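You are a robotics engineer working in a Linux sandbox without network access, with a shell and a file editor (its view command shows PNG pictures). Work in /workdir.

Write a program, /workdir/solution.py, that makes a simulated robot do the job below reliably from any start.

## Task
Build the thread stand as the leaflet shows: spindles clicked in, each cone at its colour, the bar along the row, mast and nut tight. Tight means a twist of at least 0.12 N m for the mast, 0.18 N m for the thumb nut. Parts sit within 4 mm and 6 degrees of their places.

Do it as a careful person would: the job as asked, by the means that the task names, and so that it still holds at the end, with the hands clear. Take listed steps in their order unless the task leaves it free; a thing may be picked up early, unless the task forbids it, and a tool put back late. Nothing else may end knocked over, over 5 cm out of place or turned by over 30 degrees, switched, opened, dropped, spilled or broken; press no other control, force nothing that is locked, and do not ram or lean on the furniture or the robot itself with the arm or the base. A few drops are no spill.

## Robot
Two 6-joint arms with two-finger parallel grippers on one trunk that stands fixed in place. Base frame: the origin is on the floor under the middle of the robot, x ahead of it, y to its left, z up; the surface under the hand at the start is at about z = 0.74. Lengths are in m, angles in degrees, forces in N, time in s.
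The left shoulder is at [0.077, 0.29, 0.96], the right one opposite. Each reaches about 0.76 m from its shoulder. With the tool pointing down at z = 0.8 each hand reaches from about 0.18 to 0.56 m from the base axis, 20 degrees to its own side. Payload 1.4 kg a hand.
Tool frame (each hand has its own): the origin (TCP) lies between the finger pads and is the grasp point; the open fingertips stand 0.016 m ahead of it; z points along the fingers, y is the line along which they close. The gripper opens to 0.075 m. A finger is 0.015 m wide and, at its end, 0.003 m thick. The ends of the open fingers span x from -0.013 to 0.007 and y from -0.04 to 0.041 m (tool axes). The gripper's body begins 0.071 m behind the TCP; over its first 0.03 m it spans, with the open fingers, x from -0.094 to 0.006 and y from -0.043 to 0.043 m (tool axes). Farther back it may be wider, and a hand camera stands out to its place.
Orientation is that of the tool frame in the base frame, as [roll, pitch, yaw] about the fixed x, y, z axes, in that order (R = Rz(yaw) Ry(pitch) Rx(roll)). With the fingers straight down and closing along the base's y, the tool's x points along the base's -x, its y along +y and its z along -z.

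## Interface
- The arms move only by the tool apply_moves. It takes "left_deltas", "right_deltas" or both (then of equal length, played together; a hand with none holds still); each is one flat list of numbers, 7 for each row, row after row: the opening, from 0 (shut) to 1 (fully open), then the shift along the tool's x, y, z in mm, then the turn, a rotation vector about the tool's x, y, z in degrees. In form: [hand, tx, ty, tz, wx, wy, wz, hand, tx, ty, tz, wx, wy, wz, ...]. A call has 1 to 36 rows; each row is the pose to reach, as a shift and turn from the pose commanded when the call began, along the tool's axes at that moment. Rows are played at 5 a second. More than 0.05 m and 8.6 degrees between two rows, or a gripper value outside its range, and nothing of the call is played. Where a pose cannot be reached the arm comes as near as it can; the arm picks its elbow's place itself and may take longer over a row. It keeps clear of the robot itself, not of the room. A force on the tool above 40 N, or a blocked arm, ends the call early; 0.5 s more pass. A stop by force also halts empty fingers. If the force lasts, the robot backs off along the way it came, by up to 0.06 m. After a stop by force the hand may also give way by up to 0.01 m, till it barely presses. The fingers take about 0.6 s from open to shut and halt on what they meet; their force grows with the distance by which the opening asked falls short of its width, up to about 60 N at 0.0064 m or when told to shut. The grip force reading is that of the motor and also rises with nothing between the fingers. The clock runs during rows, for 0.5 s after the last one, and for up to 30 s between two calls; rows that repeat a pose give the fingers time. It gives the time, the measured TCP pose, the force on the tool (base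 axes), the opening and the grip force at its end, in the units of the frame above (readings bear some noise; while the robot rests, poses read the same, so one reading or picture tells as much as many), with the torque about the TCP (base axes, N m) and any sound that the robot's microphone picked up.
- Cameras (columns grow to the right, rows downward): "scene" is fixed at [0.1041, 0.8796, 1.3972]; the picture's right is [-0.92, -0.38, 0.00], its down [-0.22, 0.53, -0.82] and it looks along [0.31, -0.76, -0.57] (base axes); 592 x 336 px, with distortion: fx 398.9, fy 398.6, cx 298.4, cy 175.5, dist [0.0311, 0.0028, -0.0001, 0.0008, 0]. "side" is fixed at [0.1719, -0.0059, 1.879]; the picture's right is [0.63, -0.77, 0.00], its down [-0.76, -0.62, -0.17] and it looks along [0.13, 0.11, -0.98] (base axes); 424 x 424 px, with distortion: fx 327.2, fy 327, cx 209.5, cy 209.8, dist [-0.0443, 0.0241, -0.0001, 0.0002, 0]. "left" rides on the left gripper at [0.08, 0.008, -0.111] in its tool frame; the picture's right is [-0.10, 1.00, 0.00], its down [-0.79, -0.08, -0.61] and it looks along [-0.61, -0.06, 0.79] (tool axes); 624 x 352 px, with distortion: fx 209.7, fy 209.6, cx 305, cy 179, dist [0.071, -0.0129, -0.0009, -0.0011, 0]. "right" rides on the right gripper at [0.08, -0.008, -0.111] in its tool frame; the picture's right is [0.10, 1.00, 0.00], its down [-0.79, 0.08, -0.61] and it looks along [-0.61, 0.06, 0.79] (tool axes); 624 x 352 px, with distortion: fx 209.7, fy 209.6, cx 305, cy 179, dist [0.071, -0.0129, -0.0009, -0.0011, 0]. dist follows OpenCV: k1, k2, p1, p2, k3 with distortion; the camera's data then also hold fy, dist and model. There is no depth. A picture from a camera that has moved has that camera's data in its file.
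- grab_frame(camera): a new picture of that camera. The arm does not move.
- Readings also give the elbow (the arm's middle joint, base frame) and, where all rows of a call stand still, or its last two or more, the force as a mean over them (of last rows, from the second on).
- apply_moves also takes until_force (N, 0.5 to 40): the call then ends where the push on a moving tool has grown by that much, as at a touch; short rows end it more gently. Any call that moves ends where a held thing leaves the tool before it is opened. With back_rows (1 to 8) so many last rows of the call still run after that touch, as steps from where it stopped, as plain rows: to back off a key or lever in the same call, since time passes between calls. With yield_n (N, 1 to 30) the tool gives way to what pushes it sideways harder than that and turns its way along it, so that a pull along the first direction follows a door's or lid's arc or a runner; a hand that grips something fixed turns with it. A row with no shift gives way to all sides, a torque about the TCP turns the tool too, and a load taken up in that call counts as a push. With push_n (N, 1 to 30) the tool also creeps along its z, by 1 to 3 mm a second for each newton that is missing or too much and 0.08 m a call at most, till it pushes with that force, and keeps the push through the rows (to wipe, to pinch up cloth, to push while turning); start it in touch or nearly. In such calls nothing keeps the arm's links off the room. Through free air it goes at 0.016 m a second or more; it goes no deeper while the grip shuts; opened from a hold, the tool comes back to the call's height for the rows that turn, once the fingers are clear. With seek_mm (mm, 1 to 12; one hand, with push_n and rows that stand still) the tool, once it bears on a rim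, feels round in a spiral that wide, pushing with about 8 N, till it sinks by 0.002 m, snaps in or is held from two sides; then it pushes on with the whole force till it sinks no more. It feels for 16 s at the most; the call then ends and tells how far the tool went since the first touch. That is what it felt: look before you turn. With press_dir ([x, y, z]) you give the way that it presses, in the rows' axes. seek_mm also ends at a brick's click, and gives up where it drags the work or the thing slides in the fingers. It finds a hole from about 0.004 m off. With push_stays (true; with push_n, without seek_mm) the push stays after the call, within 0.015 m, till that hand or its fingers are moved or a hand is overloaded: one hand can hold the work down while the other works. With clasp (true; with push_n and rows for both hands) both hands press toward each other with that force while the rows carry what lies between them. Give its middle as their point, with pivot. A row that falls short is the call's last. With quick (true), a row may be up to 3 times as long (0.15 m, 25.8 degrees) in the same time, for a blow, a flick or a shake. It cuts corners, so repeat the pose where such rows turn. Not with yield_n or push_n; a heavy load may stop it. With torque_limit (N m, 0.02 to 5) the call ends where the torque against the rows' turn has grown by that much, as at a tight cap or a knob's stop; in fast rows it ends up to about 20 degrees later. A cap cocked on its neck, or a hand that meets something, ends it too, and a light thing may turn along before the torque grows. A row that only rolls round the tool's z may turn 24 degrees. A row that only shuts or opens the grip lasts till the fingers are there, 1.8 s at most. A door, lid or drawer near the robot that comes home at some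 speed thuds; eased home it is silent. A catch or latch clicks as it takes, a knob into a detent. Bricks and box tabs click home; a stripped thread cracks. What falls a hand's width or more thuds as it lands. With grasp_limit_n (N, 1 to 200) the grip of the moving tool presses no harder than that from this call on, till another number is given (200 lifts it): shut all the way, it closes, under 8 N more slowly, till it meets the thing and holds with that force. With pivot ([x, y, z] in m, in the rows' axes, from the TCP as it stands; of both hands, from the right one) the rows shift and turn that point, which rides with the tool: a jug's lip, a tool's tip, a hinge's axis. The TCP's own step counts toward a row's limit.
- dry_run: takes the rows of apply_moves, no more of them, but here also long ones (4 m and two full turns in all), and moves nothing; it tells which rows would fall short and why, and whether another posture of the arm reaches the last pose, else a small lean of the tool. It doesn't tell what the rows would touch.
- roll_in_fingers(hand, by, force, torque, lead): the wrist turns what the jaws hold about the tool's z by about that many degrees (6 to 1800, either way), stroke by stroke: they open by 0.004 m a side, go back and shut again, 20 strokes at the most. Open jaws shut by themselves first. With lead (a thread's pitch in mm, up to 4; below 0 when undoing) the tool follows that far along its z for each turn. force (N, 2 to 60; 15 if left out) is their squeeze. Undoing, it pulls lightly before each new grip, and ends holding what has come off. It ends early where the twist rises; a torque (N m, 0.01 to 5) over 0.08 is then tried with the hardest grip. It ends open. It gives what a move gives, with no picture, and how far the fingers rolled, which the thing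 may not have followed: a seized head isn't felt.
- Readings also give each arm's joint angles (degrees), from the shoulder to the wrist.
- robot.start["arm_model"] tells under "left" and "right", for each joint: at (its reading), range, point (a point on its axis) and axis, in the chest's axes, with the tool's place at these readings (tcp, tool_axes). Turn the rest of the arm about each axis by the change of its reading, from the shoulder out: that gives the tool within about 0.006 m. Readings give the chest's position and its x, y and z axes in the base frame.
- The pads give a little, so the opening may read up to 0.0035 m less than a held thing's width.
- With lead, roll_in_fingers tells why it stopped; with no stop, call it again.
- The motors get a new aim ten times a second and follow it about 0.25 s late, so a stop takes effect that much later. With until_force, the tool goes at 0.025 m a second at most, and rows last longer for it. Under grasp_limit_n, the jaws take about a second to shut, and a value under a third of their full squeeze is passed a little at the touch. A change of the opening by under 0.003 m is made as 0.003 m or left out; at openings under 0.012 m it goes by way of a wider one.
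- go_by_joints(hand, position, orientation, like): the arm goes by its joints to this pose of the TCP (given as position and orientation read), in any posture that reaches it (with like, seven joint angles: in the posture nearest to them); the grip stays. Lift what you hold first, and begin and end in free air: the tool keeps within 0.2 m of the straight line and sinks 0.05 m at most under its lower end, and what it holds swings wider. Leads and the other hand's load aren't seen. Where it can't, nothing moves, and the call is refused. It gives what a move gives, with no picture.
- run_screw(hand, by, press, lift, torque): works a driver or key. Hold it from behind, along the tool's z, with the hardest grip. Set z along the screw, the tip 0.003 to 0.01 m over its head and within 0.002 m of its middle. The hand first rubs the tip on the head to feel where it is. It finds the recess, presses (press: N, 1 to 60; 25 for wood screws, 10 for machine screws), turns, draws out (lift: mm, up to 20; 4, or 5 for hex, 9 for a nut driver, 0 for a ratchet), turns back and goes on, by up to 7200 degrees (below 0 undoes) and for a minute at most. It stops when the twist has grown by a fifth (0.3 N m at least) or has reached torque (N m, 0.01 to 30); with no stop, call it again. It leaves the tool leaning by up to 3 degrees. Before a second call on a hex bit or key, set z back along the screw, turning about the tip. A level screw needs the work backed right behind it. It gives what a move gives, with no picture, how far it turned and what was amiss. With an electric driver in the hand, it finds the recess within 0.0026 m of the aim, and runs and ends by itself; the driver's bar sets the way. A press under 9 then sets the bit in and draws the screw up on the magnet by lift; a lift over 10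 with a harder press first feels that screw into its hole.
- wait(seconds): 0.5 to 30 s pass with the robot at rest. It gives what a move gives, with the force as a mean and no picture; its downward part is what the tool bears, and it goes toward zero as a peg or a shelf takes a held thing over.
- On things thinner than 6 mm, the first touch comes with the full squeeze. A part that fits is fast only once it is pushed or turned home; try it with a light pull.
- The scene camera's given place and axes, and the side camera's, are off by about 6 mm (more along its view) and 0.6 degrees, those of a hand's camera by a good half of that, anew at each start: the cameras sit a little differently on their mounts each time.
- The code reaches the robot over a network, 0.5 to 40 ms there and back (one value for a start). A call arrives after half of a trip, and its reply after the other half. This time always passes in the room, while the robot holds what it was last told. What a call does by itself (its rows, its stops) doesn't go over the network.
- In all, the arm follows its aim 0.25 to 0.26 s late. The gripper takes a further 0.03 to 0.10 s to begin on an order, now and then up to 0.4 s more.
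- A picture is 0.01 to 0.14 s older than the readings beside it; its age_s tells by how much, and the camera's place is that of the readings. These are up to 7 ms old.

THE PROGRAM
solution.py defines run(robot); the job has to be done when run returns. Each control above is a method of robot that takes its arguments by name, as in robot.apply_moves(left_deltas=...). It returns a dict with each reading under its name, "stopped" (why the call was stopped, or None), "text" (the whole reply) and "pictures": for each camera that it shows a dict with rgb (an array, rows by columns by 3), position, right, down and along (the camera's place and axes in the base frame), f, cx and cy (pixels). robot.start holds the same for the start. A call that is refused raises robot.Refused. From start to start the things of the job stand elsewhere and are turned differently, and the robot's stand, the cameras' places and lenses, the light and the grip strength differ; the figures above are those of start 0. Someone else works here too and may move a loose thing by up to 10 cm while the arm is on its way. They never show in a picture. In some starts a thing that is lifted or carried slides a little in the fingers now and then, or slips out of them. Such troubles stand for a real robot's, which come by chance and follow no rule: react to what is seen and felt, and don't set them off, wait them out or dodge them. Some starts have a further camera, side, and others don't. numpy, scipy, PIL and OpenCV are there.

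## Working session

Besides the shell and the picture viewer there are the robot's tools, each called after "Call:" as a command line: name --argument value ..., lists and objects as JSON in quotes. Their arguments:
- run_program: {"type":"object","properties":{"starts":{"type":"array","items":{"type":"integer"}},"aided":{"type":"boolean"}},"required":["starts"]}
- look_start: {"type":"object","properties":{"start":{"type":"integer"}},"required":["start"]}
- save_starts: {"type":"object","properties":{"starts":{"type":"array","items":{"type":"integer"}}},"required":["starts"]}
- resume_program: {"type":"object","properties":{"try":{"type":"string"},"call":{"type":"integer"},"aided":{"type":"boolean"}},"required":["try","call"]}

Start 0 reads:
clock: 0.0
left_position: [0.3056, 0.1433, 0.9577]
left_orientation: [179.9, 1.3, 179.4]
left_wrist_force: [0.6, 0.1, 0.2]
left_moment: [0.0, 0.0, 0.01]
left_width: 0.075
left_finger_force: 0.0
left_joint angles: [28.9, 11.7, 0.0, 96.5, 70.7, 90.8, 28.3]
left_elbow: [0.1241, 0.264, 1.2189]
right_position: [0.2746, -0.4354, 0.9531]
right_orientation: [180.0, -1.9, 179.2]
right_wrist_force: [0.3, 0.2, 0.1]
right_moment: [0.02, 0.0, 0.03]
right_width: 0.075
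right_finger_force: 0.0
right_joint angles: [-27.2, 6.3, 0.0, 104.4, 71.0, 90.9, -26.4]
right_elbow: [0.104, -0.3221, 1.2222]
chest position: [0.0, 0.0001, 0.9599]
chest axes: [[1.0, 0.0, 0.0], [0.0, 1.0, 0.0], [0.0, 0.0, 1.0]]
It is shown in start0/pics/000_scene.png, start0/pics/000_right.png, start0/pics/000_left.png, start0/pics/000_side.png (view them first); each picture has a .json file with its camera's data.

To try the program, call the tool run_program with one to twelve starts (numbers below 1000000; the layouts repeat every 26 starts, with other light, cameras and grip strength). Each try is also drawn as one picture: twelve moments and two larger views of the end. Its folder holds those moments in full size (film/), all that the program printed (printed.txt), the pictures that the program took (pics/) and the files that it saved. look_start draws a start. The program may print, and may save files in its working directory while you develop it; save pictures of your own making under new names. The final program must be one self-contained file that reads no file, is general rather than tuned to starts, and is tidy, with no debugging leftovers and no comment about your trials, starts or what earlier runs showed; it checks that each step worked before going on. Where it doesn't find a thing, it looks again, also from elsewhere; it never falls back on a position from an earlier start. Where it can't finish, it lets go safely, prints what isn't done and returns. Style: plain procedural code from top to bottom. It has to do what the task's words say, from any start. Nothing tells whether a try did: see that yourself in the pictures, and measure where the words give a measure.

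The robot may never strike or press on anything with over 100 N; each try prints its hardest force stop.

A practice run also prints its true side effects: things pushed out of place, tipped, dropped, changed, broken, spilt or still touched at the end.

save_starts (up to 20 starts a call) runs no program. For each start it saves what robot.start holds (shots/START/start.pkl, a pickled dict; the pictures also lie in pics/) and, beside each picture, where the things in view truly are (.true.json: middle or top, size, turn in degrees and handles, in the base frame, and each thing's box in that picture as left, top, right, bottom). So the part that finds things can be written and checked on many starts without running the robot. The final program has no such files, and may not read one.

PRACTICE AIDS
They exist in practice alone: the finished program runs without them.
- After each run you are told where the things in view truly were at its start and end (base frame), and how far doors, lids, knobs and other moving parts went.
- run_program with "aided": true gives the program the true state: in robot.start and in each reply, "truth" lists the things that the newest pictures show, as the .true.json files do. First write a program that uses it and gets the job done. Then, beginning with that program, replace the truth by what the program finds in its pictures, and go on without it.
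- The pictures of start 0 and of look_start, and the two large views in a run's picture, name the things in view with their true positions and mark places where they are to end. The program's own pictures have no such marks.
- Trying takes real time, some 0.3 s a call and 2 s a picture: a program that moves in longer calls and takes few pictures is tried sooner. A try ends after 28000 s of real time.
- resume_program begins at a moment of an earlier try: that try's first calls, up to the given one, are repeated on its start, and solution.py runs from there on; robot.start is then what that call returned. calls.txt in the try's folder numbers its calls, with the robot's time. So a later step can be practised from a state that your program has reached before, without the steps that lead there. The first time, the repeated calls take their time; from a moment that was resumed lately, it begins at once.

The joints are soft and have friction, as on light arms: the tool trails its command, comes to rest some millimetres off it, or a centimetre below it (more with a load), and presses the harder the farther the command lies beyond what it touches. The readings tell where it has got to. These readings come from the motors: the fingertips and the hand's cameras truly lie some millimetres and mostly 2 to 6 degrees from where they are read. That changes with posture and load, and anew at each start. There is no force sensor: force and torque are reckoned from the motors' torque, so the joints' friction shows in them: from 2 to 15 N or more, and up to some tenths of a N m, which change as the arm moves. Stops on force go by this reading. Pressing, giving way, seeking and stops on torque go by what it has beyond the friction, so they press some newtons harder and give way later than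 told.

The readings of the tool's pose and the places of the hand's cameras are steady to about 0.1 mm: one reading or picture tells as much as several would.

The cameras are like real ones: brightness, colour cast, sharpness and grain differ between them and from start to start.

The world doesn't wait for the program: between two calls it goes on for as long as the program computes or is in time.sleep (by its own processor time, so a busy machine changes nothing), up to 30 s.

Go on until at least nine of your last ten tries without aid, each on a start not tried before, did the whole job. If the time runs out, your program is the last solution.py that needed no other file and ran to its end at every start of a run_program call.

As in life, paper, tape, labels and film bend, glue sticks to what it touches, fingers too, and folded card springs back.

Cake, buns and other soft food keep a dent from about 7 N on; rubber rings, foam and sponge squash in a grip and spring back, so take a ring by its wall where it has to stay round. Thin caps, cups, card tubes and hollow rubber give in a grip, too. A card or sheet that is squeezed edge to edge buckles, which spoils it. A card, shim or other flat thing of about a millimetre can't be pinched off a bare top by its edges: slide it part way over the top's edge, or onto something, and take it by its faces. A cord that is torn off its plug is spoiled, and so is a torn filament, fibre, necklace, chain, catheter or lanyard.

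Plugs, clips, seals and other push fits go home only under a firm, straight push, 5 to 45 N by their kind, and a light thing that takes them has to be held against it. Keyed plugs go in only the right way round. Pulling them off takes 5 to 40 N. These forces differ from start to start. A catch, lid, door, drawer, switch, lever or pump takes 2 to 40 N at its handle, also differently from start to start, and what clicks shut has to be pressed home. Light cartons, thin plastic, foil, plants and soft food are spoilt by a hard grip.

```bash
cd /workdir; ls -laR . | head -60; for f in start0/pics/*.json; do echo $f; cat $f; echo; done; nproc; free -g; python3 -V
```

```text
.:
total 16
drwxr-xr-x  4 agent agent 4096 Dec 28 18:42 .
drwxr-xr-x 22 root  root  4096 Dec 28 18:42 ..
drwxr-xr-x  2 agent agent 4096 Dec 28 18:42 pics
drwxr-xr-x  3 agent agent 4096 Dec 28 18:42 start0

./pics:
total 8
drwxr-xr-x 2 agent agent 4096 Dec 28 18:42 .
drwxr-xr-x 4 agent agent 4096 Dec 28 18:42 ..

./start0:
total 12
drwxr-xr-x 3 agent agent 4096 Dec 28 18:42 .
drwxr-xr-x 4 agent agent 4096 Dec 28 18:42 ..
drwxr-xr-x 2 agent agent 4096 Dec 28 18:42 pics

./start0/pics:
total 1248
drwxr-xr-x 2 agent agent   4096 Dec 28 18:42 .
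drwxr-xr-x 3 agent agent   4096 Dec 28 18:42 ..
-rw-r--r-- 1 agent agent    277 Jan  1  1970 000_left.json
-rw-r--r-- 1 agent agent 309519 Jan  1  1970 000_left.png
-rw-r--r-- 1 agent agent    276 Jan  1  1970 000_right.json
-rw-r--r-- 1 agent agent 301517 Jan  1  1970 000_right.png
-rw-r--r-- 1 agent agent    277 Jan  1  1970 000_scene.json
-rw-r--r-- 1 agent agent 306435 Jan  1  1970 000_scene.png
-rw-r--r-- 1 agent agent    276 Jan  1  1970 000_side.json
-rw-r--r-- 1 agent agent 329047 Jan  1  1970 000_side.png
start0/pics/000_left.json
{"position": [0.2221, 0.1525, 1.0669], "right": [0.1076, 0.9942, 0.0054], "down": [0.7713, -0.087, 0.6305], "along": [0.6274, -0.0636, -0.7762], "f": 209.7, "cx": 305.0, "cy": 179.0, "fy": 209.6, "dist": [0.071, -0.0129, -0.0009, -0.0011, 0], "model": "radial", "age_s": 0.056}
start0/pics/000_right.json
{"position": [0.198, -0.442, 1.0669], "right": [-0.0831, 0.9965, 0.0037], "down": [0.8078, 0.0652, 0.5858], "along": [0.5836, 0.0516, -0.8105], "f": 209.7, "cx": 305.0, "cy": 179.0, "fy": 209.6, "dist": [0.071, -0.0129, -0.0009, -0.0011, 0], "model": "radial", "age_s": 0.044}
start0/pics/000_scene.json
{"position": [0.1041, 0.8796, 1.3972], "right": [-0.9243, -0.3817, 0.0], "down": [-0.2186, 0.5294, -0.8197], "along": [0.3129, -0.7576, -0.5728], "f": 398.9, "cx": 298.4, "cy": 175.5, "fy": 398.6, "dist": [0.0311, 0.0028, -0.0001, 0.0008, 0], "model": "radial", "age_s": 0.037}
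start0/pics/000_side.json
{"position": [0.1719, -0.0059, 1.879], "right": [0.6337, -0.7736, 0.0], "down": [-0.7618, -0.624, -0.1741], "along": [0.1346, 0.1103, -0.9847], "f": 327.2, "cx": 209.5, "cy": 209.8, "fy": 327.0, "dist": [-0.0443, 0.0241, -0.0001, 0.0002, 0], "model": "radial", "age_s": 0.039}
2
               total        used        free      shared  buff/cache   available
Mem:               3           0           3           0           0           3
Swap:              0           0           0
Python 3.13.15
```

View /workdir/start0/pics/000_scene.png

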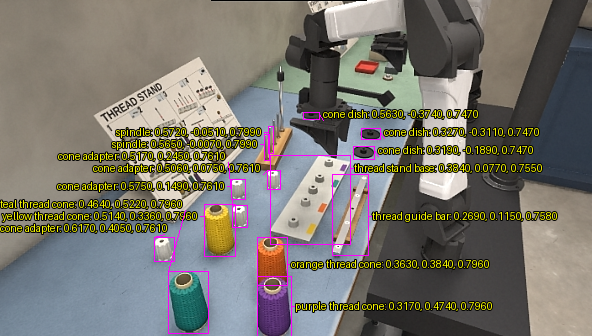

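View /workdir/start0/pics/000_right.png

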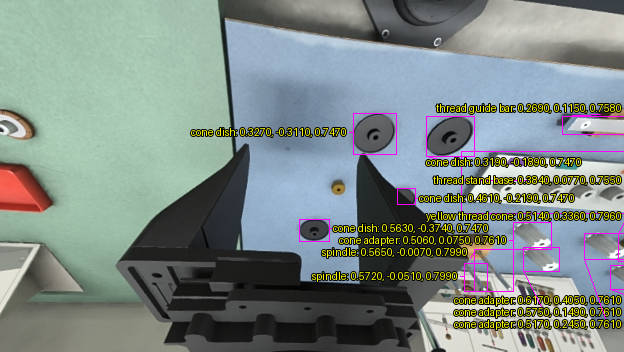

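View /workdir/start0/pics/000_left.png

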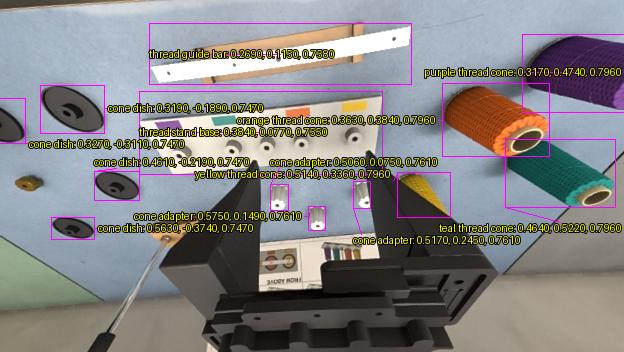

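View /workdir/start0/pics/000_side.png

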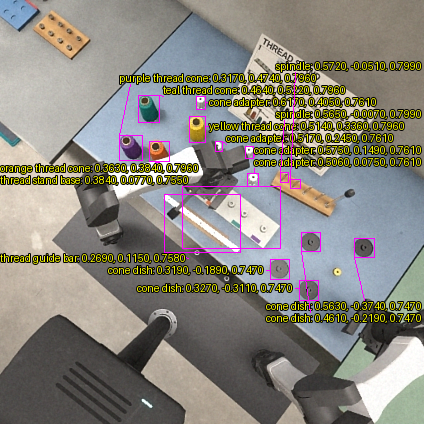

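Call:
save_starts --starts '[0,1,2,3,4,5,6,7,8,9,10,11,12]'

```text
shots/0: start.pkl, pics/000_scene.true.json, pics/000_right.true.json, pics/000_left.true.json, pics/000_side.true.json
shots/1: start.pkl, pics/000_scene.true.json, pics/000_right.true.json, pics/000_left.true.json, pics/000_side.true.json
shots/2: start.pkl, pics/000_scene.true.json, pics/000_right.true.json, pics/000_left.true.json, pics/000_side.true.json
shots/3: start.pkl, pics/000_scene.true.json, pics/000_right.true.json, pics/000_left.true.json, pics/000_side.true.json
shots/4: start.pkl, pics/000_scene.true.json, pics/000_right.true.json, pics/000_left.true.json, pics/000_side.true.json
shots/5: start.pkl, pics/000_scene.true.json, pics/000_right.true.json, pics/000_left.true.json, pics/000_side.true.json
shots/6: start.pkl, pics/000_scene.true.json, pics/000_right.true.json, pics/000_left.true.json, pics/000_side.true.json
shots/7: start.pkl, pics/000_scene.true.json, pics/000_right.true.json, pics/000_left.true.json, pics/000_side.true.json
shots/8: start.pkl, pics/000_scene.true.json, pics/000_right.true.json, pics/000_left.true.json, pics/000_side.true.json
shots/9: start.pkl, pics/000_scene.true.json, pics/000_right.true.json, pics/000_left.true.json, pics/000_side.true.json
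shots/10: start.pkl, pics/000_scene.true.json, pics/000_right.true.json, pics/000_left.true.json, pics/000_side.true.json
shots/11: start.pkl, pics/000_scene.true.json, pics/000_right.true.json, pics/000_left.true.json, pics/000_side.true.json
shots/12: start.pkl, pics/000_scene.true.json, pics/000_right.true.json, pics/000_left.true.json, pics/000_side.true.json
```

```bash
cd /workdir; ls -R shots/0; for c in scene left right side; do echo $c; cat shots/0/pics/000_$c.true.json; echo; done; python3 -c "
import pickle
d=pickle.load(open('shots/0/start.pkl','rb'))
for k,v in d.items():
    if k=='pictures':
        for c,p in v.items(): print(c,{a:(b if a!='rgb' else b.shape) for a,b in p.items()})
    else: print(k,v)
"; pip list 2>/dev/null
```

```text
shots/0:
pics
start.pkl

shots/0/pics:
000_left.json
000_left.png
000_left.true.json
000_right.json
000_right.png
000_right.true.json
000_scene.json
000_scene.png
000_scene.true.json
000_side.json
000_side.png
000_side.true.json
scene
{"time_s": 0.0, "things": [{"name": "thread stand base", "centre": [0.384, 0.077, 0.755], "size": [0.36, 0.1, 0.03], "yaw": -89.0, "tilt": 0, "foot_top_z": [0.74, 0.77], "box": [270, 155, 350, 244]}, {"name": "cone dish", "centre": [0.319, -0.189, 0.747], "size": [0.066, 0.066, 0.015], "yaw": -45.0, "tilt": 0, "foot_top_z": [0.74, 0.755], "box": [353, 146, 374, 159]}, {"name": "cone adapter", "centre": [0.617, 0.405, 0.761], "size": [0.036, 0.034, 0.042], "yaw": -10.0, "tilt": 0, "foot_top_z": [0.74, 0.782], "box": [154, 237, 174, 261]}, {"name": "yellow thread cone", "centre": [0.514, 0.336, 0.796], "size": [0.061, 0.061, 0.113], "yaw": -94.0, "tilt": 0, "foot_top_z": [0.74, 0.853], "box": [204, 204, 235, 256]}, {"name": "cone dish", "centre": [0.327, -0.311, 0.747], "size": [0.066, 0.066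, 0.015], "yaw": 8.0, "tilt": 0, "foot_top_z": [0.74, 0.755], "box": [361, 128, 380, 139]}, {"name": "cone adapter", "centre": [0.575, 0.149, 0.761], "size": [0.036, 0.034, 0.042], "yaw": -63.0, "tilt": 0, "foot_top_z": [0.74, 0.782], "box": [231, 179, 245, 199]}, {"name": "orange thread cone", "centre": [0.363, 0.384, 0.796], "size": [0.061, 0.061, 0.113], "yaw": -158.0, "tilt": 0, "foot_top_z": [0.74, 0.853], "box": [257, 237, 287, 285]}, {"name": "cone dish", "centre": [0.563, -0.374, 0.747], "size": [0.066, 0.066, 0.015], "yaw": -29.0, "tilt": 0, "foot_top_z": [0.74, 0.755], "box": [303, 112, 319, 119]}, {"name": "cone adapter", "centre": [0.506, 0.075, 0.761], "size": [0.036, 0.034, 0.042], "yaw": -171.0, "tilt": 0, "foot_top_z": [0.74, 0.782], "box": [267, 170, 280, 189]}, {"name": "teal thread cone", "centre": [0.464, 0.522, 0.796], "size": [0.061, 0.061, 0.113], "yaw": 143.0, "tilt": 0, "foot_top_z": [0.74, 0.853], "box": [168, 271, 208, 333]}, {"name": "cone dish", "centre": [0.461, -0.219, 0.747], "size": [0.066, 0.066, 0.015], "yaw": 4.0, "tilt": 0, "foot_top_z": [0.74, 0.755]}, {"name": "cone adapter", "centre": [0.517, 0.245, 0.761], "size": [0.036, 0.034, 0.042], "yaw": -70.0, "tilt": 0, "foot_top_z": [0.74, 0.782], "box": [232, 205, 247, 227]}, {"name": "purple thread cone", "centre": [0.317, 0.474, 0.796], "size": [0.061, 0.061, 0.113], "yaw": -9.0, "tilt": 0, "foot_top_z": [0.74, 0.853], "box": [257, 276, 291, 339]}, {"name": "thread guide bar", "centre": [0.269, 0.115, 0.758], "size": [0.316, 0.018, 0.008], "yaw": -87.0, "tilt": 0, "foot_top_z": [0.754, 0.762], "box": [332, 174, 368, 255]}, {"name": "spindle", "centre": [0.565, -0.007, 0.799], "size": [0.014, 0.014, 0.099], "yaw": -80.0, "tilt": 0, "foot_top_z": [0.75, 0.849], "box": [264, 134, 269, 160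]}, {"name": "spindle", "centre": [0.572, -0.051, 0.799], "size": [0.014, 0.014, 0.099], "yaw": -80.0, "tilt": 0, "foot_top_z": [0.75, 0.849], "box": [268, 126, 273, 153]}]}
left
{"time_s": 0.0, "things": [{"name": "thread stand base", "centre": [0.384, 0.077, 0.755], "size": [0.36, 0.1, 0.03], "yaw": -89.0, "tilt": 0, "foot_top_z": [0.74, 0.77], "box": [139, 91, 382, 174]}, {"name": "cone dish", "centre": [0.319, -0.189, 0.747], "size": [0.066, 0.066, 0.015], "yaw": -45.0, "tilt": 0, "foot_top_z": [0.74, 0.755], "box": [40, 85, 104, 133]}, {"name": "cone adapter", "centre": [0.617, 0.405, 0.761], "size": [0.036, 0.034, 0.042], "yaw": -10.0, "tilt": 0, "foot_top_z": [0.74, 0.782]}, {"name": "yellow thread cone", "centre": [0.514, 0.336, 0.796], "size": [0.061, 0.061, 0.113], "yaw": -94.0, "tilt": 0, "foot_top_z": [0.74, 0.853], "box": [397, 172, 450, 217]}, {"name": "cone dish", "centre": [0.327, -0.311, 0.747], "size": [0.066, 0.066, 0.015], "yaw": 8.0, "tilt": 0, "foot_top_z": [0.74, 0.755], "box": [-32, 98, 25, 143]}, {"name": "cone adapter", "centre": [0.575, 0.149, 0.761], "size": [0.036, 0.034, 0.042], "yaw": -63.0, "tilt": 0, "foot_top_z": [0.74, 0.782], "box": [308, 206, 325, 230]}, {"name": "orange thread cone", "centre": [0.363, 0.384, 0.796], "size": [0.061, 0.061, 0.113], "yaw": -158.0, "tilt": 0, "foot_top_z": [0.74, 0.853], "box": [442, 83, 549, 156]}, {"name": "cone dish", "centre": [0.563, -0.374, 0.747], "size": [0.066, 0.066, 0.015], "yaw": -29.0, "tilt": 0, "foot_top_z": [0.74, 0.755], "box": [51, 217, 94, 239]}, {"name": "cone adapter", "centre": [0.506, 0.075, 0.761], "size": [0.036, 0.034, 0.042], "yaw": -171.0, "tilt": 0, "foot_top_z": [0.74, 0.782], "box": [270, 184, 288, 210]}, {"name": "teal thread cone", "centre": [0.464, 0.522, 0.796], "size":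 [0.061, 0.061, 0.113], "yaw": 143.0, "tilt": 0, "foot_top_z": [0.74, 0.853], "box": [505, 139, 615, 207]}, {"name": "cone dish", "centre": [0.461, -0.219, 0.747], "size": [0.066, 0.066, 0.015], "yaw": 4.0, "tilt": 0, "foot_top_z": [0.74, 0.755], "box": [94, 171, 139, 200]}, {"name": "cone adapter", "centre": [0.517, 0.245, 0.761], "size": [0.036, 0.034, 0.042], "yaw": -70.0, "tilt": 0, "foot_top_z": [0.74, 0.782], "box": [353, 181, 370, 208]}, {"name": "purple thread cone", "centre": [0.317, 0.474, 0.796], "size": [0.061, 0.061, 0.113], "yaw": -9.0, "tilt": 0, "foot_top_z": [0.74, 0.853], "box": [522, 34, 640, 112]}, {"name": "thread guide bar", "centre": [0.269, 0.115, 0.758], "size": [0.316, 0.018, 0.008], "yaw": -87.0, "tilt": 0, "foot_top_z": [0.754, 0.762], "box": [149, 23, 411, 84]}, {"name": "spindle", "centre": [0.565, -0.007, 0.799], "size": [0.014, 0.014, 0.099], "yaw": -80.0, "tilt": 0, "foot_top_z": [0.75, 0.849]}, {"name": "spindle", "centre": [0.572, -0.051, 0.799], "size": [0.014, 0.014, 0.099], "yaw": -80.0, "tilt": 0, "foot_top_z": [0.75, 0.849]}]}
right
{"time_s": 0.0, "things": [{"name": "thread stand base", "centre": [0.384, 0.077, 0.755], "size": [0.36, 0.1, 0.03], "yaw": -89.0, "tilt": 0, "foot_top_z": [0.74, 0.77], "box": [461, 151, 638, 213]}, {"name": "cone dish", "centre": [0.319, -0.189, 0.747], "size": [0.066, 0.066, 0.015], "yaw": -45.0, "tilt": 0, "foot_top_z": [0.74, 0.755], "box": [426, 116, 474, 156]}, {"name": "cone adapter", "centre": [0.617, 0.405, 0.761], "size": [0.036, 0.034, 0.042], "yaw": -10.0, "tilt": 0, "foot_top_z": [0.74, 0.782], "box": [610, 265, 639, 289]}, {"name": "yellow thread cone", "centre": [0.514, 0.336, 0.796], "size": [0.061, 0.061, 0.113], "yaw": -94.0, "tilt": 0, "foot_top_z": [0.74, 0.853], "box": [618, 233, 639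, 261]}, {"name": "cone dish", "centre": [0.327, -0.311, 0.747], "size": [0.066, 0.066, 0.015], "yaw": 8.0, "tilt": 0, "foot_top_z": [0.74, 0.755], "box": [353, 113, 396, 154]}, {"name": "cone adapter", "centre": [0.575, 0.149, 0.761], "size": [0.036, 0.034, 0.042], "yaw": -63.0, "tilt": 0, "foot_top_z": [0.74, 0.782], "box": [523, 247, 559, 271]}, {"name": "orange thread cone", "centre": [0.363, 0.384, 0.796], "size": [0.061, 0.061, 0.113], "yaw": -158.0, "tilt": 0, "foot_top_z": [0.74, 0.853]}, {"name": "cone dish", "centre": [0.563, -0.374, 0.747], "size": [0.066, 0.066, 0.015], "yaw": -29.0, "tilt": 0, "foot_top_z": [0.74, 0.755], "box": [299, 219, 329, 241]}, {"name": "cone adapter", "centre": [0.506, 0.075, 0.761], "size": [0.036, 0.034, 0.042], "yaw": -171.0, "tilt": 0, "foot_top_z": [0.74, 0.782], "box": [513, 222, 551, 249]}, {"name": "teal thread cone", "centre": [0.464, 0.522, 0.796], "size": [0.061, 0.061, 0.113], "yaw": 143.0, "tilt": 0, "foot_top_z": [0.74, 0.853]}, {"name": "cone dish", "centre": [0.461, -0.219, 0.747], "size": [0.066, 0.066, 0.015], "yaw": 4.0, "tilt": 0, "foot_top_z": [0.74, 0.755], "box": [397, 188, 415, 204]}, {"name": "cone adapter", "centre": [0.517, 0.245, 0.761], "size": [0.036, 0.034, 0.042], "yaw": -70.0, "tilt": 0, "foot_top_z": [0.74, 0.782], "box": [584, 233, 627, 259]}, {"name": "purple thread cone", "centre": [0.317, 0.474, 0.796], "size": [0.061, 0.061, 0.113], "yaw": -9.0, "tilt": 0, "foot_top_z": [0.74, 0.853]}, {"name": "thread guide bar", "centre": [0.269, 0.115, 0.758], "size": [0.316, 0.018, 0.008], "yaw": -87.0, "tilt": 0, "foot_top_z": [0.754, 0.762], "box": [562, 116, 639, 134]}, {"name": "spindle", "centre": [0.565, -0.007, 0.799], "size": [0.014, 0.014, 0.099], "yaw": -80.0, "tilt": 0, "foot_top_z": [0.75, 0.849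], "box": [474, 249, 513, 291]}, {"name": "spindle", "centre": [0.572, -0.051, 0.799], "size": [0.014, 0.014, 0.099], "yaw": -80.0, "tilt": 0, "foot_top_z": [0.75, 0.849], "box": [464, 263, 487, 291]}]}
side
{"time_s": 0.0, "things": [{"name": "thread stand base", "centre": [0.384, 0.077, 0.755], "size": [0.36, 0.1, 0.03], "yaw": -89.0, "tilt": 0, "foot_top_z": [0.74, 0.77], "box": [182, 186, 280, 248]}, {"name": "cone dish", "centre": [0.319, -0.189, 0.747], "size": [0.066, 0.066, 0.015], "yaw": -45.0, "tilt": 0, "foot_top_z": [0.74, 0.755], "box": [270, 259, 289, 279]}, {"name": "cone adapter", "centre": [0.617, 0.405, 0.761], "size": [0.036, 0.034, 0.042], "yaw": -10.0, "tilt": 0, "foot_top_z": [0.74, 0.782], "box": [196, 96, 205, 109]}, {"name": "yellow thread cone", "centre": [0.514, 0.336, 0.796], "size": [0.061, 0.061, 0.113], "yaw": -94.0, "tilt": 0, "foot_top_z": [0.74, 0.853], "box": [189, 116, 205, 142]}, {"name": "cone dish", "centre": [0.327, -0.311, 0.747], "size": [0.066, 0.066, 0.015], "yaw": 8.0, "tilt": 0, "foot_top_z": [0.74, 0.755], "box": [299, 280, 318, 300]}, {"name": "cone adapter", "centre": [0.575, 0.149, 0.761], "size": [0.036, 0.034, 0.042], "yaw": -63.0, "tilt": 0, "foot_top_z": [0.74, 0.782], "box": [245, 146, 253, 158]}, {"name": "orange thread cone", "centre": [0.363, 0.384, 0.796], "size": [0.061, 0.061, 0.113], "yaw": -158.0, "tilt": 0, "foot_top_z": [0.74, 0.853], "box": [149, 141, 169, 161]}, {"name": "cone dish", "centre": [0.563, -0.374, 0.747], "size": [0.066, 0.066, 0.015], "yaw": -29.0, "tilt": 0, "foot_top_z": [0.74, 0.755], "box": [354, 238, 374, 257]}, {"name": "cone adapter", "centre": [0.506, 0.075, 0.761], "size": [0.036, 0.034, 0.042], "yaw": -171.0, "tilt": 0, "foot_top_z": [0.74, 0.782], "box": [247, 173, 258, 186]}, {"name":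 "teal thread cone", "centre": [0.464, 0.522, 0.796], "size": [0.061, 0.061, 0.113], "yaw": 143.0, "tilt": 0, "foot_top_z": [0.74, 0.853], "box": [138, 95, 159, 122]}, {"name": "cone dish", "centre": [0.461, -0.219, 0.747], "size": [0.066, 0.066, 0.015], "yaw": 4.0, "tilt": 0, "foot_top_z": [0.74, 0.755], "box": [301, 232, 320, 251]}, {"name": "cone adapter", "centre": [0.517, 0.245, 0.761], "size": [0.036, 0.034, 0.042], "yaw": -70.0, "tilt": 0, "foot_top_z": [0.74, 0.782], "box": [215, 141, 222, 151]}, {"name": "purple thread cone", "centre": [0.317, 0.474, 0.796], "size": [0.061, 0.061, 0.113], "yaw": -9.0, "tilt": 0, "foot_top_z": [0.74, 0.853], "box": [119, 135, 142, 160]}, {"name": "thread guide bar", "centre": [0.269, 0.115, 0.758], "size": [0.316, 0.018, 0.008], "yaw": -87.0, "tilt": 0, "foot_top_z": [0.754, 0.762], "box": [164, 194, 240, 252]}, {"name": "spindle", "centre": [0.565, -0.007, 0.799], "size": [0.014, 0.014, 0.099], "yaw": -80.0, "tilt": 0, "foot_top_z": [0.75, 0.849], "box": [280, 172, 288, 182]}, {"name": "spindle", "centre": [0.572, -0.051, 0.799], "size": [0.014, 0.014, 0.099], "yaw": -80.0, "tilt": 0, "foot_top_z": [0.75, 0.849], "box": [290, 179, 300, 188]}]}
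stopped None
text clock: 0.0
left_position: [0.3056, 0.1433, 0.9577]
left_orientation: [179.9, 1.3, 179.4]
left_wrist_force: [0.6, 0.1, 0.2]
left_moment: [0.0, 0.0, 0.01]
left_width: 0.075
left_finger_force: 0.0
left_joint angles: [28.9, 11.7, 0.0, 96.5, 70.7, 90.8, 28.3]
left_elbow: [0.1241, 0.264, 1.2189]
right_position: [0.2746, -0.4354, 0.9531]
right_orientation: [180.0, -1.9, 179.2]
right_wrist_force: [0.3, 0.2, 0.1]
right_moment: [0.02, 0.0, 0.03]
right_width: 0.075
right_finger_force: 0.0
right_joint angles: [-27.2, 6.3, 0.0, 104.4, 71.0, 90.9, -26.4]
right_elbow: [0.104, -0.3221, 1.2222]
chest position: [0.0, 0.0001, 0.9599]
chest axes: [[1.0, 0.0, 0.0], [0.0, 1.0, 0.0], [0.0, 0.0, 1.0]]
clock 0.0
left_position [0.3056, 0.1433, 0.9577]
left_orientation [179.9, 1.3, 179.4]
left_wrist_force [0.6, 0.1, 0.2]
left_moment [0.0, 0.0, 0.01]
left_width 0.075
left_finger_force 0.0
left_joint angles [28.9, 11.7, 0.0, 96.5, 70.7, 90.8, 28.3]
left_elbow [0.1241, 0.264, 1.2189]
right_position [0.2746, -0.4354, 0.9531]
right_orientation [180.0, -1.9, 179.2]
right_wrist_force [0.3, 0.2, 0.1]
right_moment [0.02, 0.0, 0.03]
right_width 0.075
right_finger_force 0.0
right_joint angles [-27.2, 6.3, 0.0, 104.4, 71.0, 90.9, -26.4]
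right_elbow [0.104, -0.3221, 1.2222]
chest position [0.0, 0.0001, 0.9599]
chest axes [[1.0, 0.0, 0.0], [0.0, 1.0, 0.0], [0.0, 0.0, 1.0]]
scene {'position': array([0.1041, 0.8796, 1.3972]), 'right': array([-0.9243, -0.3817,  0.    ]), 'down': array([-0.2186,  0.5294, -0.8197]), 'along': array([ 0.3129, -0.7576, -0.5728]), 'f': 398.9, 'cx': 298.4, 'cy': 175.5, 'fy': 398.6, 'dist': array([ 0.0311,  0.0028, -0.0001,  0.0008,  0.    ]), 'model': 'radial', 'age_s': 0.037, 'rgb': (336, 592, 3)}
right {'position': array([ 0.198 , -0.442 ,  1.0669]), 'right': array([-0.0831,  0.9965,  0.0037]), 'down': array([0.8078, 0.0652, 0.5858]), 'along': array([ 0.5836,  0.0516, -0.8105]), 'f': 209.7, 'cx': 305.0, 'cy': 179.0, 'fy': 209.6, 'dist': array([ 0.071 , -0.0129, -0.0009, -0.0011,  0.    ]), 'model': 'radial', 'age_s': 0.044, 'rgb': (352, 624, 3)}
left {'position': array([0.2221, 0.1525, 1.0669]), 'right': array([0.1076, 0.9942, 0.0054]), 'down': array([ 0.7713, -0.087 ,  0.6305]), 'along': array([ 0.6274, -0.0636, -0.7762]), 'f': 209.7, 'cx': 305.0, 'cy': 179.0, 'fy': 209.6, 'dist': array([ 0.071 , -0.0129, -0.0009, -0.0011,  0.    ]), 'model': 'radial', 'age_s': 0.056, 'rgb': (352, 624, 3)}
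side {'position': array([ 0.1719, -0.0059,  1.879 ]), 'right': array([ 0.6337, -0.7736,  0.    ]), 'down': array([-0.7618, -0.624 , -0.1741]), 'along': array([ 0.1346,  0.1103, -0.9847]), 'f': 327.2, 'cx': 209.5, 'cy': 209.8, 'fy': 327.0, 'dist': array([-0.0443,  0.0241, -0.0001,  0.0002,  0.    ]), 'model': 'radial', 'age_s': 0.039, 'rgb': (424, 424, 3)}
arm_model {'left': {'at': [28.91, 11.67, 0.0, 96.54, 70.69, 90.76, 28.34], 'range': [[-148.0, 173.0], [-88.0, 118.0], [0.0, 0.0], [2.0, 175.0], [-88.0, 88.0], [2.0, 178.0], [-118.0, 118.0]], 'point': [[0.06, 0.3, -0.0409], [0.0775, 0.2903, 0.0], [0.0775, 0.2903, 0.0], [0.1242, 0.2645, 0.2585], [0.3444, 0.1429, 0.239], [0.3802, 0.1231, 0.1658], [0.3465, 0.1423, 0.1297]], 'axis': [[0.0, 0.0, -1.0], [0.4835, 0.8754, 0.0], [0.0, 0.0, 0.0], [0.4835, 0.8754, 0.0], [0.4835, 0.8754, 0.0], [0.8752, -0.4834, 0.0192], [-0.0232, -0.0022, 0.9997]], 'slides': [False, False, False, False, False, False, False], 'tcp': [0.3055, 0.1431, -0.0023], 'tool_axes': [[-0.9997, 0.0099, -0.0232], [0.0099, 0.9999, 0.0025], [0.0232, 0.0022, -0.9997]]}, 'right': {'at': [-27.23, 6.32, 0.0, 104.43, 70.97, 90.87, -26.42], 'range': [[-148.0, 173.0], [-88.0, 118.0], [0.0, 0.0], [2.0, 175.0], [-88.0, 88.0], [2.0, 178.0], [-118.0, 118.0]], 'point': [[0.06, -0.3, -0.0409], [0.0778, -0.3091, 0.0], [0.0778, -0.3091, 0.0], [0.1036, -0.3224, 0.2624], [0.3263, -0.437, 0.2317], [0.3594, -0.4541, 0.1565], [0.3231, -0.436, 0.1224]], 'axis': [[0.0, 0.0, 1.0], [0.4576, 0.8891, 0.0], [0.0, 0.0, 0.0], [0.4576, 0.8891, 0.0], [0.4576, 0.8891, 0.0], [-0.8887, 0.4574, 0.0301], [-0.0337, 0.0002, -0.9994]], 'slides': [False, False, False, False, False, False, False], 'tcp': [0.2747, -0.4354, -0.007], 'tool_axes': [[-0.9993, 0.014, 0.0337], [0.014, 0.9999, -0.0002], [-0.0337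, 0.0002, -0.9994]]}}
```

```bash
cd /workdir; mkdir -p v; cat > mont.py <<'E'
import sys,cv2,numpy as np,pickle
def mont(ims,cols,scale=1,interp=cv2.INTER_CUBIC):
    ims=[cv2.resize(i,None,fx=scale,fy=scale,interpolation=interp) for i in ims]
    h=max(i.shape[0] for i in ims); w=max(i.shape[1] for i in ims)
    rows=(len(ims)+cols-1)//cols
    o=np.zeros((rows*h,cols*w,3),np.uint8)
    for k,i in enumerate(ims):
        o[(k//cols)*h:(k//cols)*h+i.shape[0],(k%cols)*w:(k%cols)*w+i.shape[1]]=i
    return o
E
python3 -c "
from mont import *
ims=[pickle.load(open(f'shots/{s}/start.pkl','rb'))['pictures']['scene']['rgb'][...,::-1].copy() for s in range(12)]
cv2.imwrite('v/a.png',mont(ims,3))
cv2.imwrite('v/b.png',mont(ims[:1],1,3))
for s in range(13):
    d=pickle.load(open(f'shots/{s}/start.pkl','rb'))
    print(s,[(c,p['rgb'].shape,np.round(p['position'],2).tolist(),p['f']) for c,p in d['pictures'].items()])
"
```

```text
0 [('scene', (336, 592, 3), [0.1, 0.88, 1.4], 398.9), ('right', (352, 624, 3), [0.2, -0.44, 1.07], 209.7), ('left', (352, 624, 3), [0.22, 0.15, 1.07], 209.7), ('side', (424, 424, 3), [0.17, -0.01, 1.88], 327.2)]
1 [('scene', (336, 592, 3), [0.72, 0.77, 1.47], 396.5), ('right', (352, 624, 3), [0.2, -0.45, 1.1], 209.7), ('left', (352, 624, 3), [0.27, 0.19, 1.07], 209.7), ('side', (424, 424, 3), [0.21, 0.05, 1.89], 317.9)]
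2 [('scene', (336, 592, 3), [0.05, -0.4, 1.72], 345.1), ('right', (352, 624, 3), [0.21, -0.43, 1.13], 209.7), ('left', (352, 624, 3), [0.22, 0.26, 1.07], 209.7), ('side', (424, 424, 3), [0.34, 0.16, 1.92], 287.9)]
3 [('scene', (336, 592, 3), [0.73, 0.58, 1.58], 334.9), ('right', (352, 624, 3), [0.23, -0.12, 1.07], 209.7), ('left', (352, 624, 3), [0.22, 0.15, 1.07], 209.7), ('side', (424, 424, 3), [0.01, 0.31, 2.16], 497.5)]
4 [('scene', (336, 592, 3), [0.56, 0.78, 1.59], 377.1), ('right', (352, 624, 3), [0.23, -0.31, 1.1], 209.7), ('left', (352, 624, 3), [0.22, 0.17, 1.1], 209.7), ('side', (424, 424, 3), [0.05, 0.4, 2.17], 484.3)]
5 [('scene', (336, 592, 3), [0.55, 0.74, 1.54], 359.4), ('right', (352, 624, 3), [0.19, -0.47, 1.07], 209.7), ('left', (352, 624, 3), [0.18, 0.1, 1.12], 209.7), ('side', (424, 424, 3), [0.15, 0.12, 1.87], 345.0)]
6 [('scene', (336, 592, 3), [0.78, -0.65, 1.51], 348.6), ('right', (352, 624, 3), [0.32, -0.31, 1.07], 209.7), ('left', (352, 624, 3), [0.23, 0.12, 1.07], 209.7), ('side', (424, 424, 3), [0.18, 0.37, 1.85], 349.3)]
7 [('scene', (336, 592, 3), [0.76, -0.7, 1.42], 374.9), ('right', (352, 624, 3), [0.2, -0.44, 1.11], 209.7), ('left', (352, 624, 3), [0.29, 0.26, 1.07], 209.7), ('side', (424, 424, 3), [0.11, -0.2, 1.84], 347.1)]
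8 [('scene', (336, 592, 3), [0.69, 0.43, 1.71], 320.8), ('right', (352, 624, 3), [0.32, -0.31, 1.07], 209.7), ('left', (352, 624, 3), [0.23, 0.13, 1.07], 209.7), ('side', (424, 424, 3), [0.03, 0.43, 2.15], 497.3)]
9 [('scene', (336, 592, 3), [0.68, 0.83, 1.43], 371.2), ('right', (352, 624, 3), [0.23, -0.13, 1.07], 209.7), ('left', (352, 624, 3), [0.25, 0.23, 1.07], 209.7), ('side', (424, 424, 3), [0.05, -0.33, 2.14], 525.1)]
10 [('scene', (336, 592, 3), [0.64, 0.77, 1.47], 362.6), ('right', (352, 624, 3), [0.23, -0.54, 1.07], 209.7), ('left', (352, 624, 3), [0.18, 0.1, 1.1], 209.7), ('side', (424, 424, 3), [0.06, -0.06, 1.88], 317.4)]
11 [('scene', (336, 592, 3), [0.68, -0.65, 1.62], 399.2), ('right', (352, 624, 3), [0.17, -0.48, 1.1], 209.7), ('left', (352, 624, 3), [0.23, 0.13, 1.07], 209.7), ('side', (424, 424, 3), [0.22, 0.32, 1.82], 315.4)]
12 [('scene', (336, 592, 3), [0.61, -0.76, 1.47], 390.4), ('right', (352, 624, 3), [0.16, -0.49, 1.13], 209.7), ('left', (352, 624, 3), [0.24, 0.11, 1.07], 209.7), ('side', (424, 424, 3), [0.11, -0.24, 1.81], 340.6)]
```

View /workdir/v/a.png

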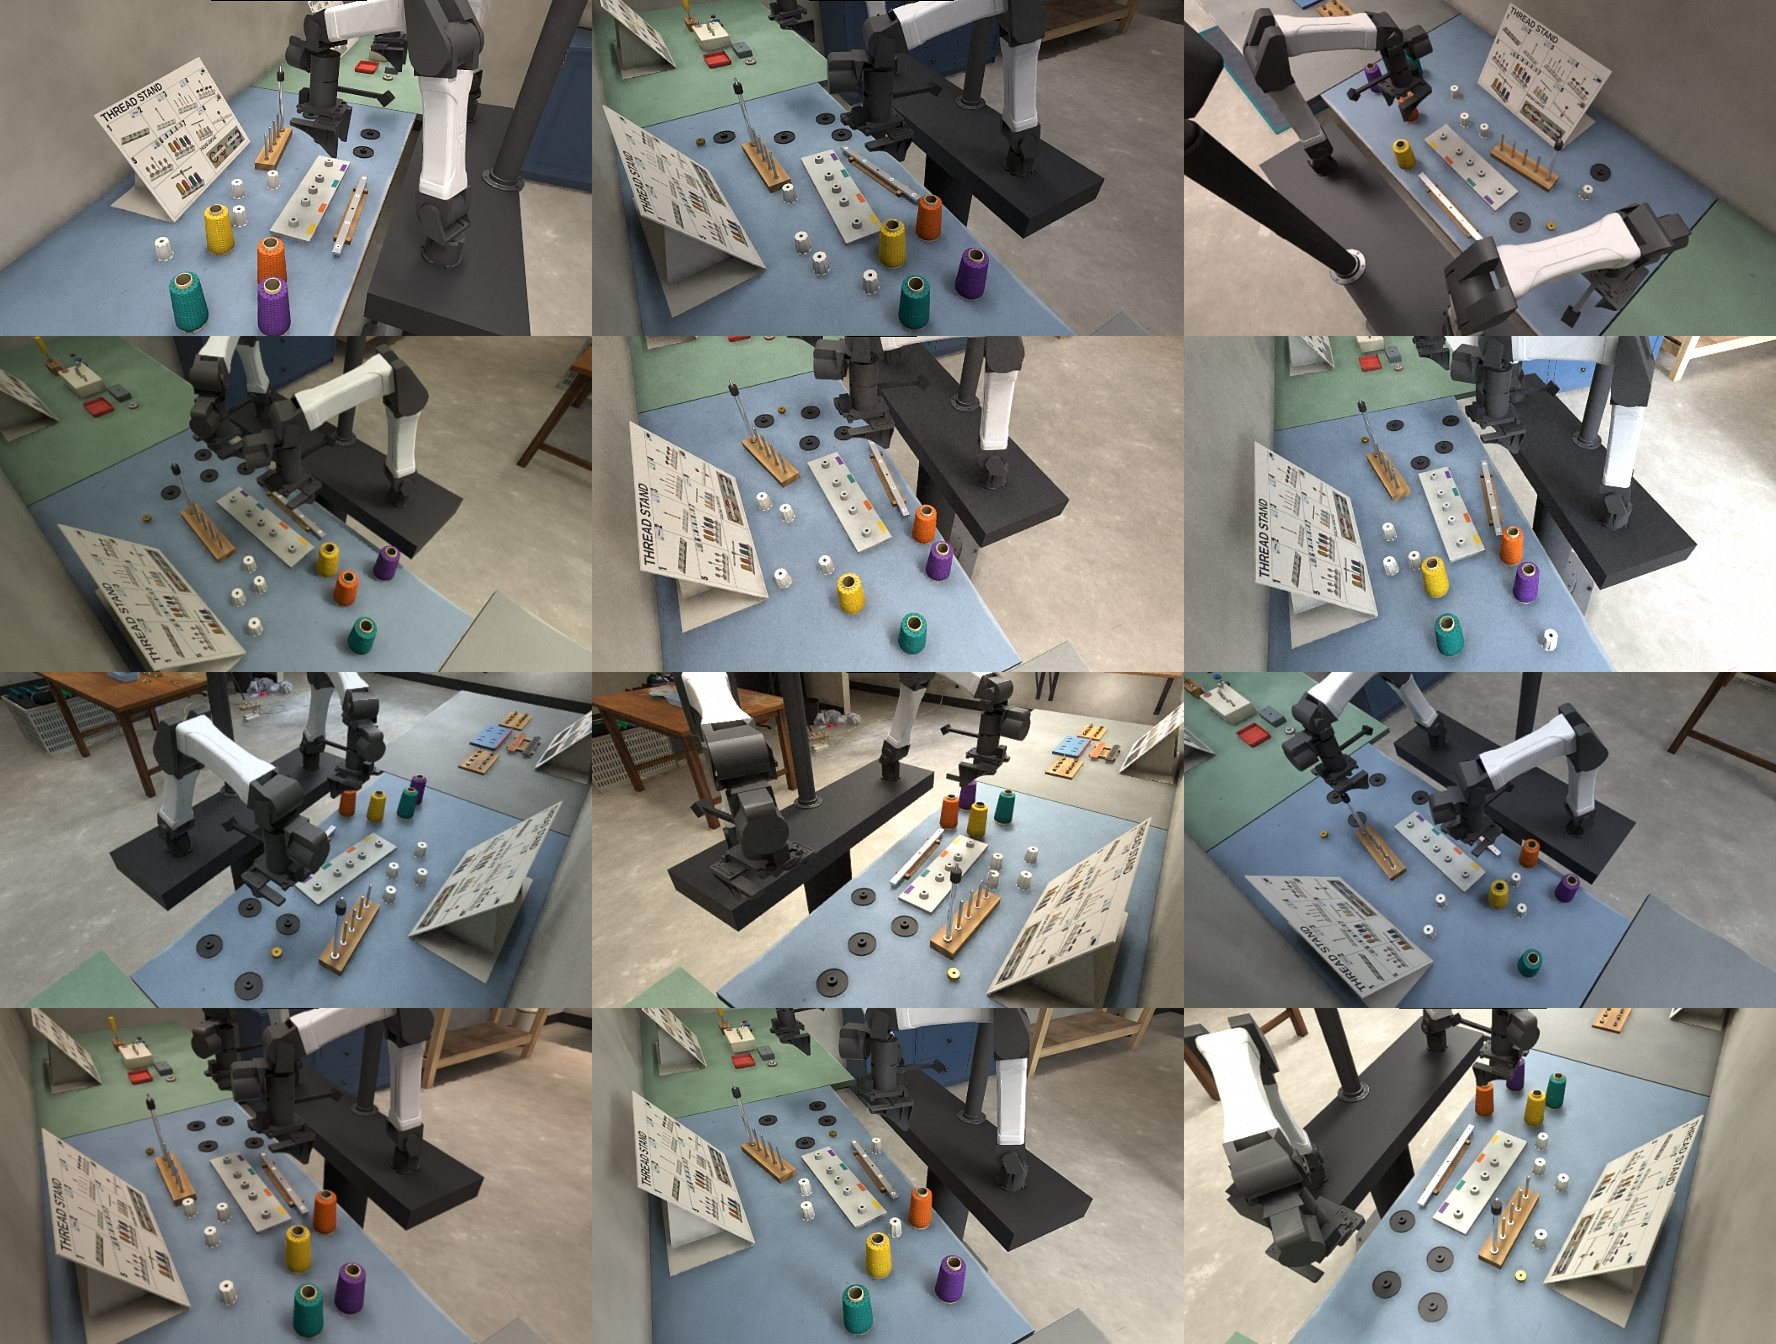

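View /workdir/v/b.png

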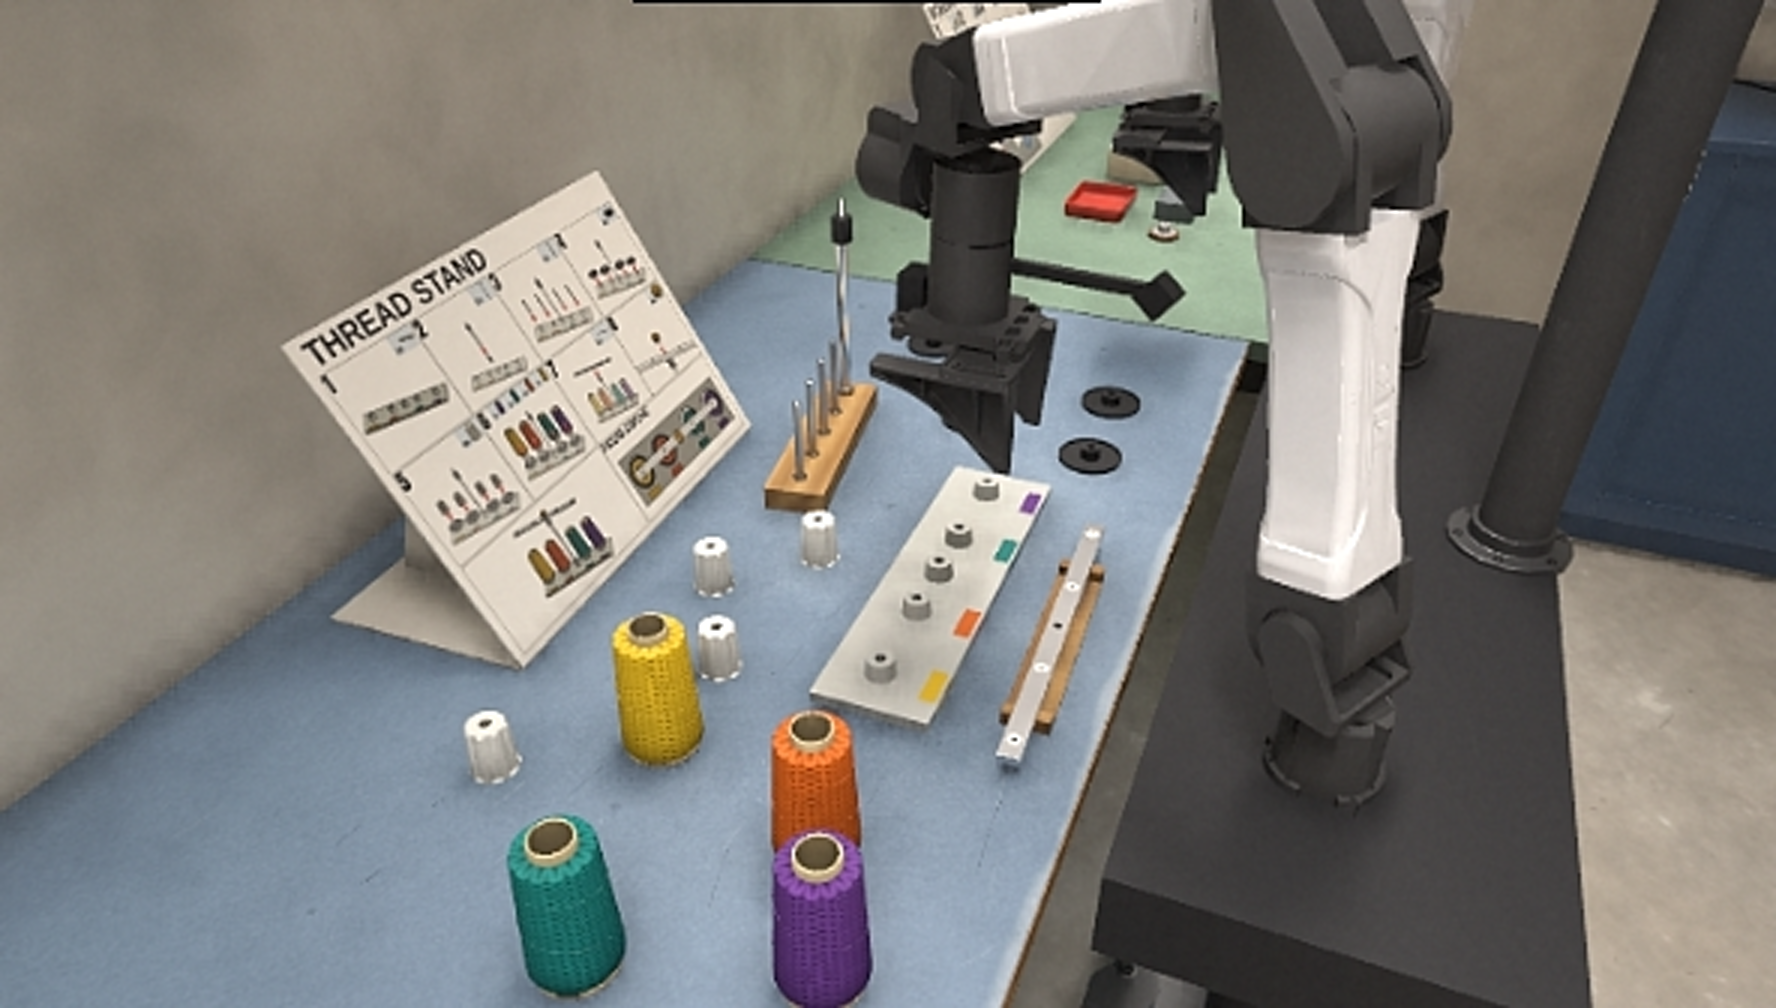

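Call:
save_starts --starts '[13,14,15,16,17,18,19,20,21,22,23,24,25,26,27,52]'

```text
shots/13: start.pkl, pics/000_scene.true.json, pics/000_right.true.json, pics/000_left.true.json, pics/000_side.true.json
shots/14: start.pkl, pics/000_scene.true.json, pics/000_right.true.json, pics/000_left.true.json, pics/000_side.true.json
shots/15: start.pkl, pics/000_scene.true.json, pics/000_right.true.json, pics/000_left.true.json, pics/000_side.true.json
shots/16: start.pkl, pics/000_scene.true.json, pics/000_right.true.json, pics/000_left.true.json, pics/000_side.true.json
shots/17: start.pkl, pics/000_scene.true.json, pics/000_right.true.json, pics/000_left.true.json, pics/000_side.true.json
shots/18: start.pkl, pics/000_scene.true.json, pics/000_right.true.json, pics/000_left.true.json, pics/000_side.true.json
shots/19: start.pkl, pics/000_scene.true.json, pics/000_right.true.json, pics/000_left.true.json, pics/000_side.true.json
shots/20: start.pkl, pics/000_scene.true.json, pics/000_right.true.json, pics/000_left.true.json, pics/000_side.true.json
shots/21: start.pkl, pics/000_scene.true.json, pics/000_right.true.json, pics/000_left.true.json, pics/000_side.true.json
shots/22: start.pkl, pics/000_scene.true.json, pics/000_right.true.json, pics/000_left.true.json, pics/000_side.true.json
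shots/23: start.pkl, pics/000_scene.true.json, pics/000_right.true.json, pics/000_left.true.json, pics/000_side.true.json
shots/24: start.pkl, pics/000_scene.true.json, pics/000_right.true.json, pics/000_left.true.json, pics/000_side.true.json
shots/25: start.pkl, pics/000_scene.true.json, pics/000_right.true.json, pics/000_left.true.json, pics/000_side.true.json
shots/26: start.pkl, pics/000_scene.true.json, pics/000_right.true.json, pics/000_left.true.json, pics/000_side.true.json
shots/27: start.pkl, pics/000_scene.true.json, pics/000_right.true.json, pics/000_left.true.json, pics/000_side.true.json
shots/52: start.pkl, pics/000_scene.true.json, pics/000_right.true.json, pics/000_left.true.json, pics/000_side.true.json
```

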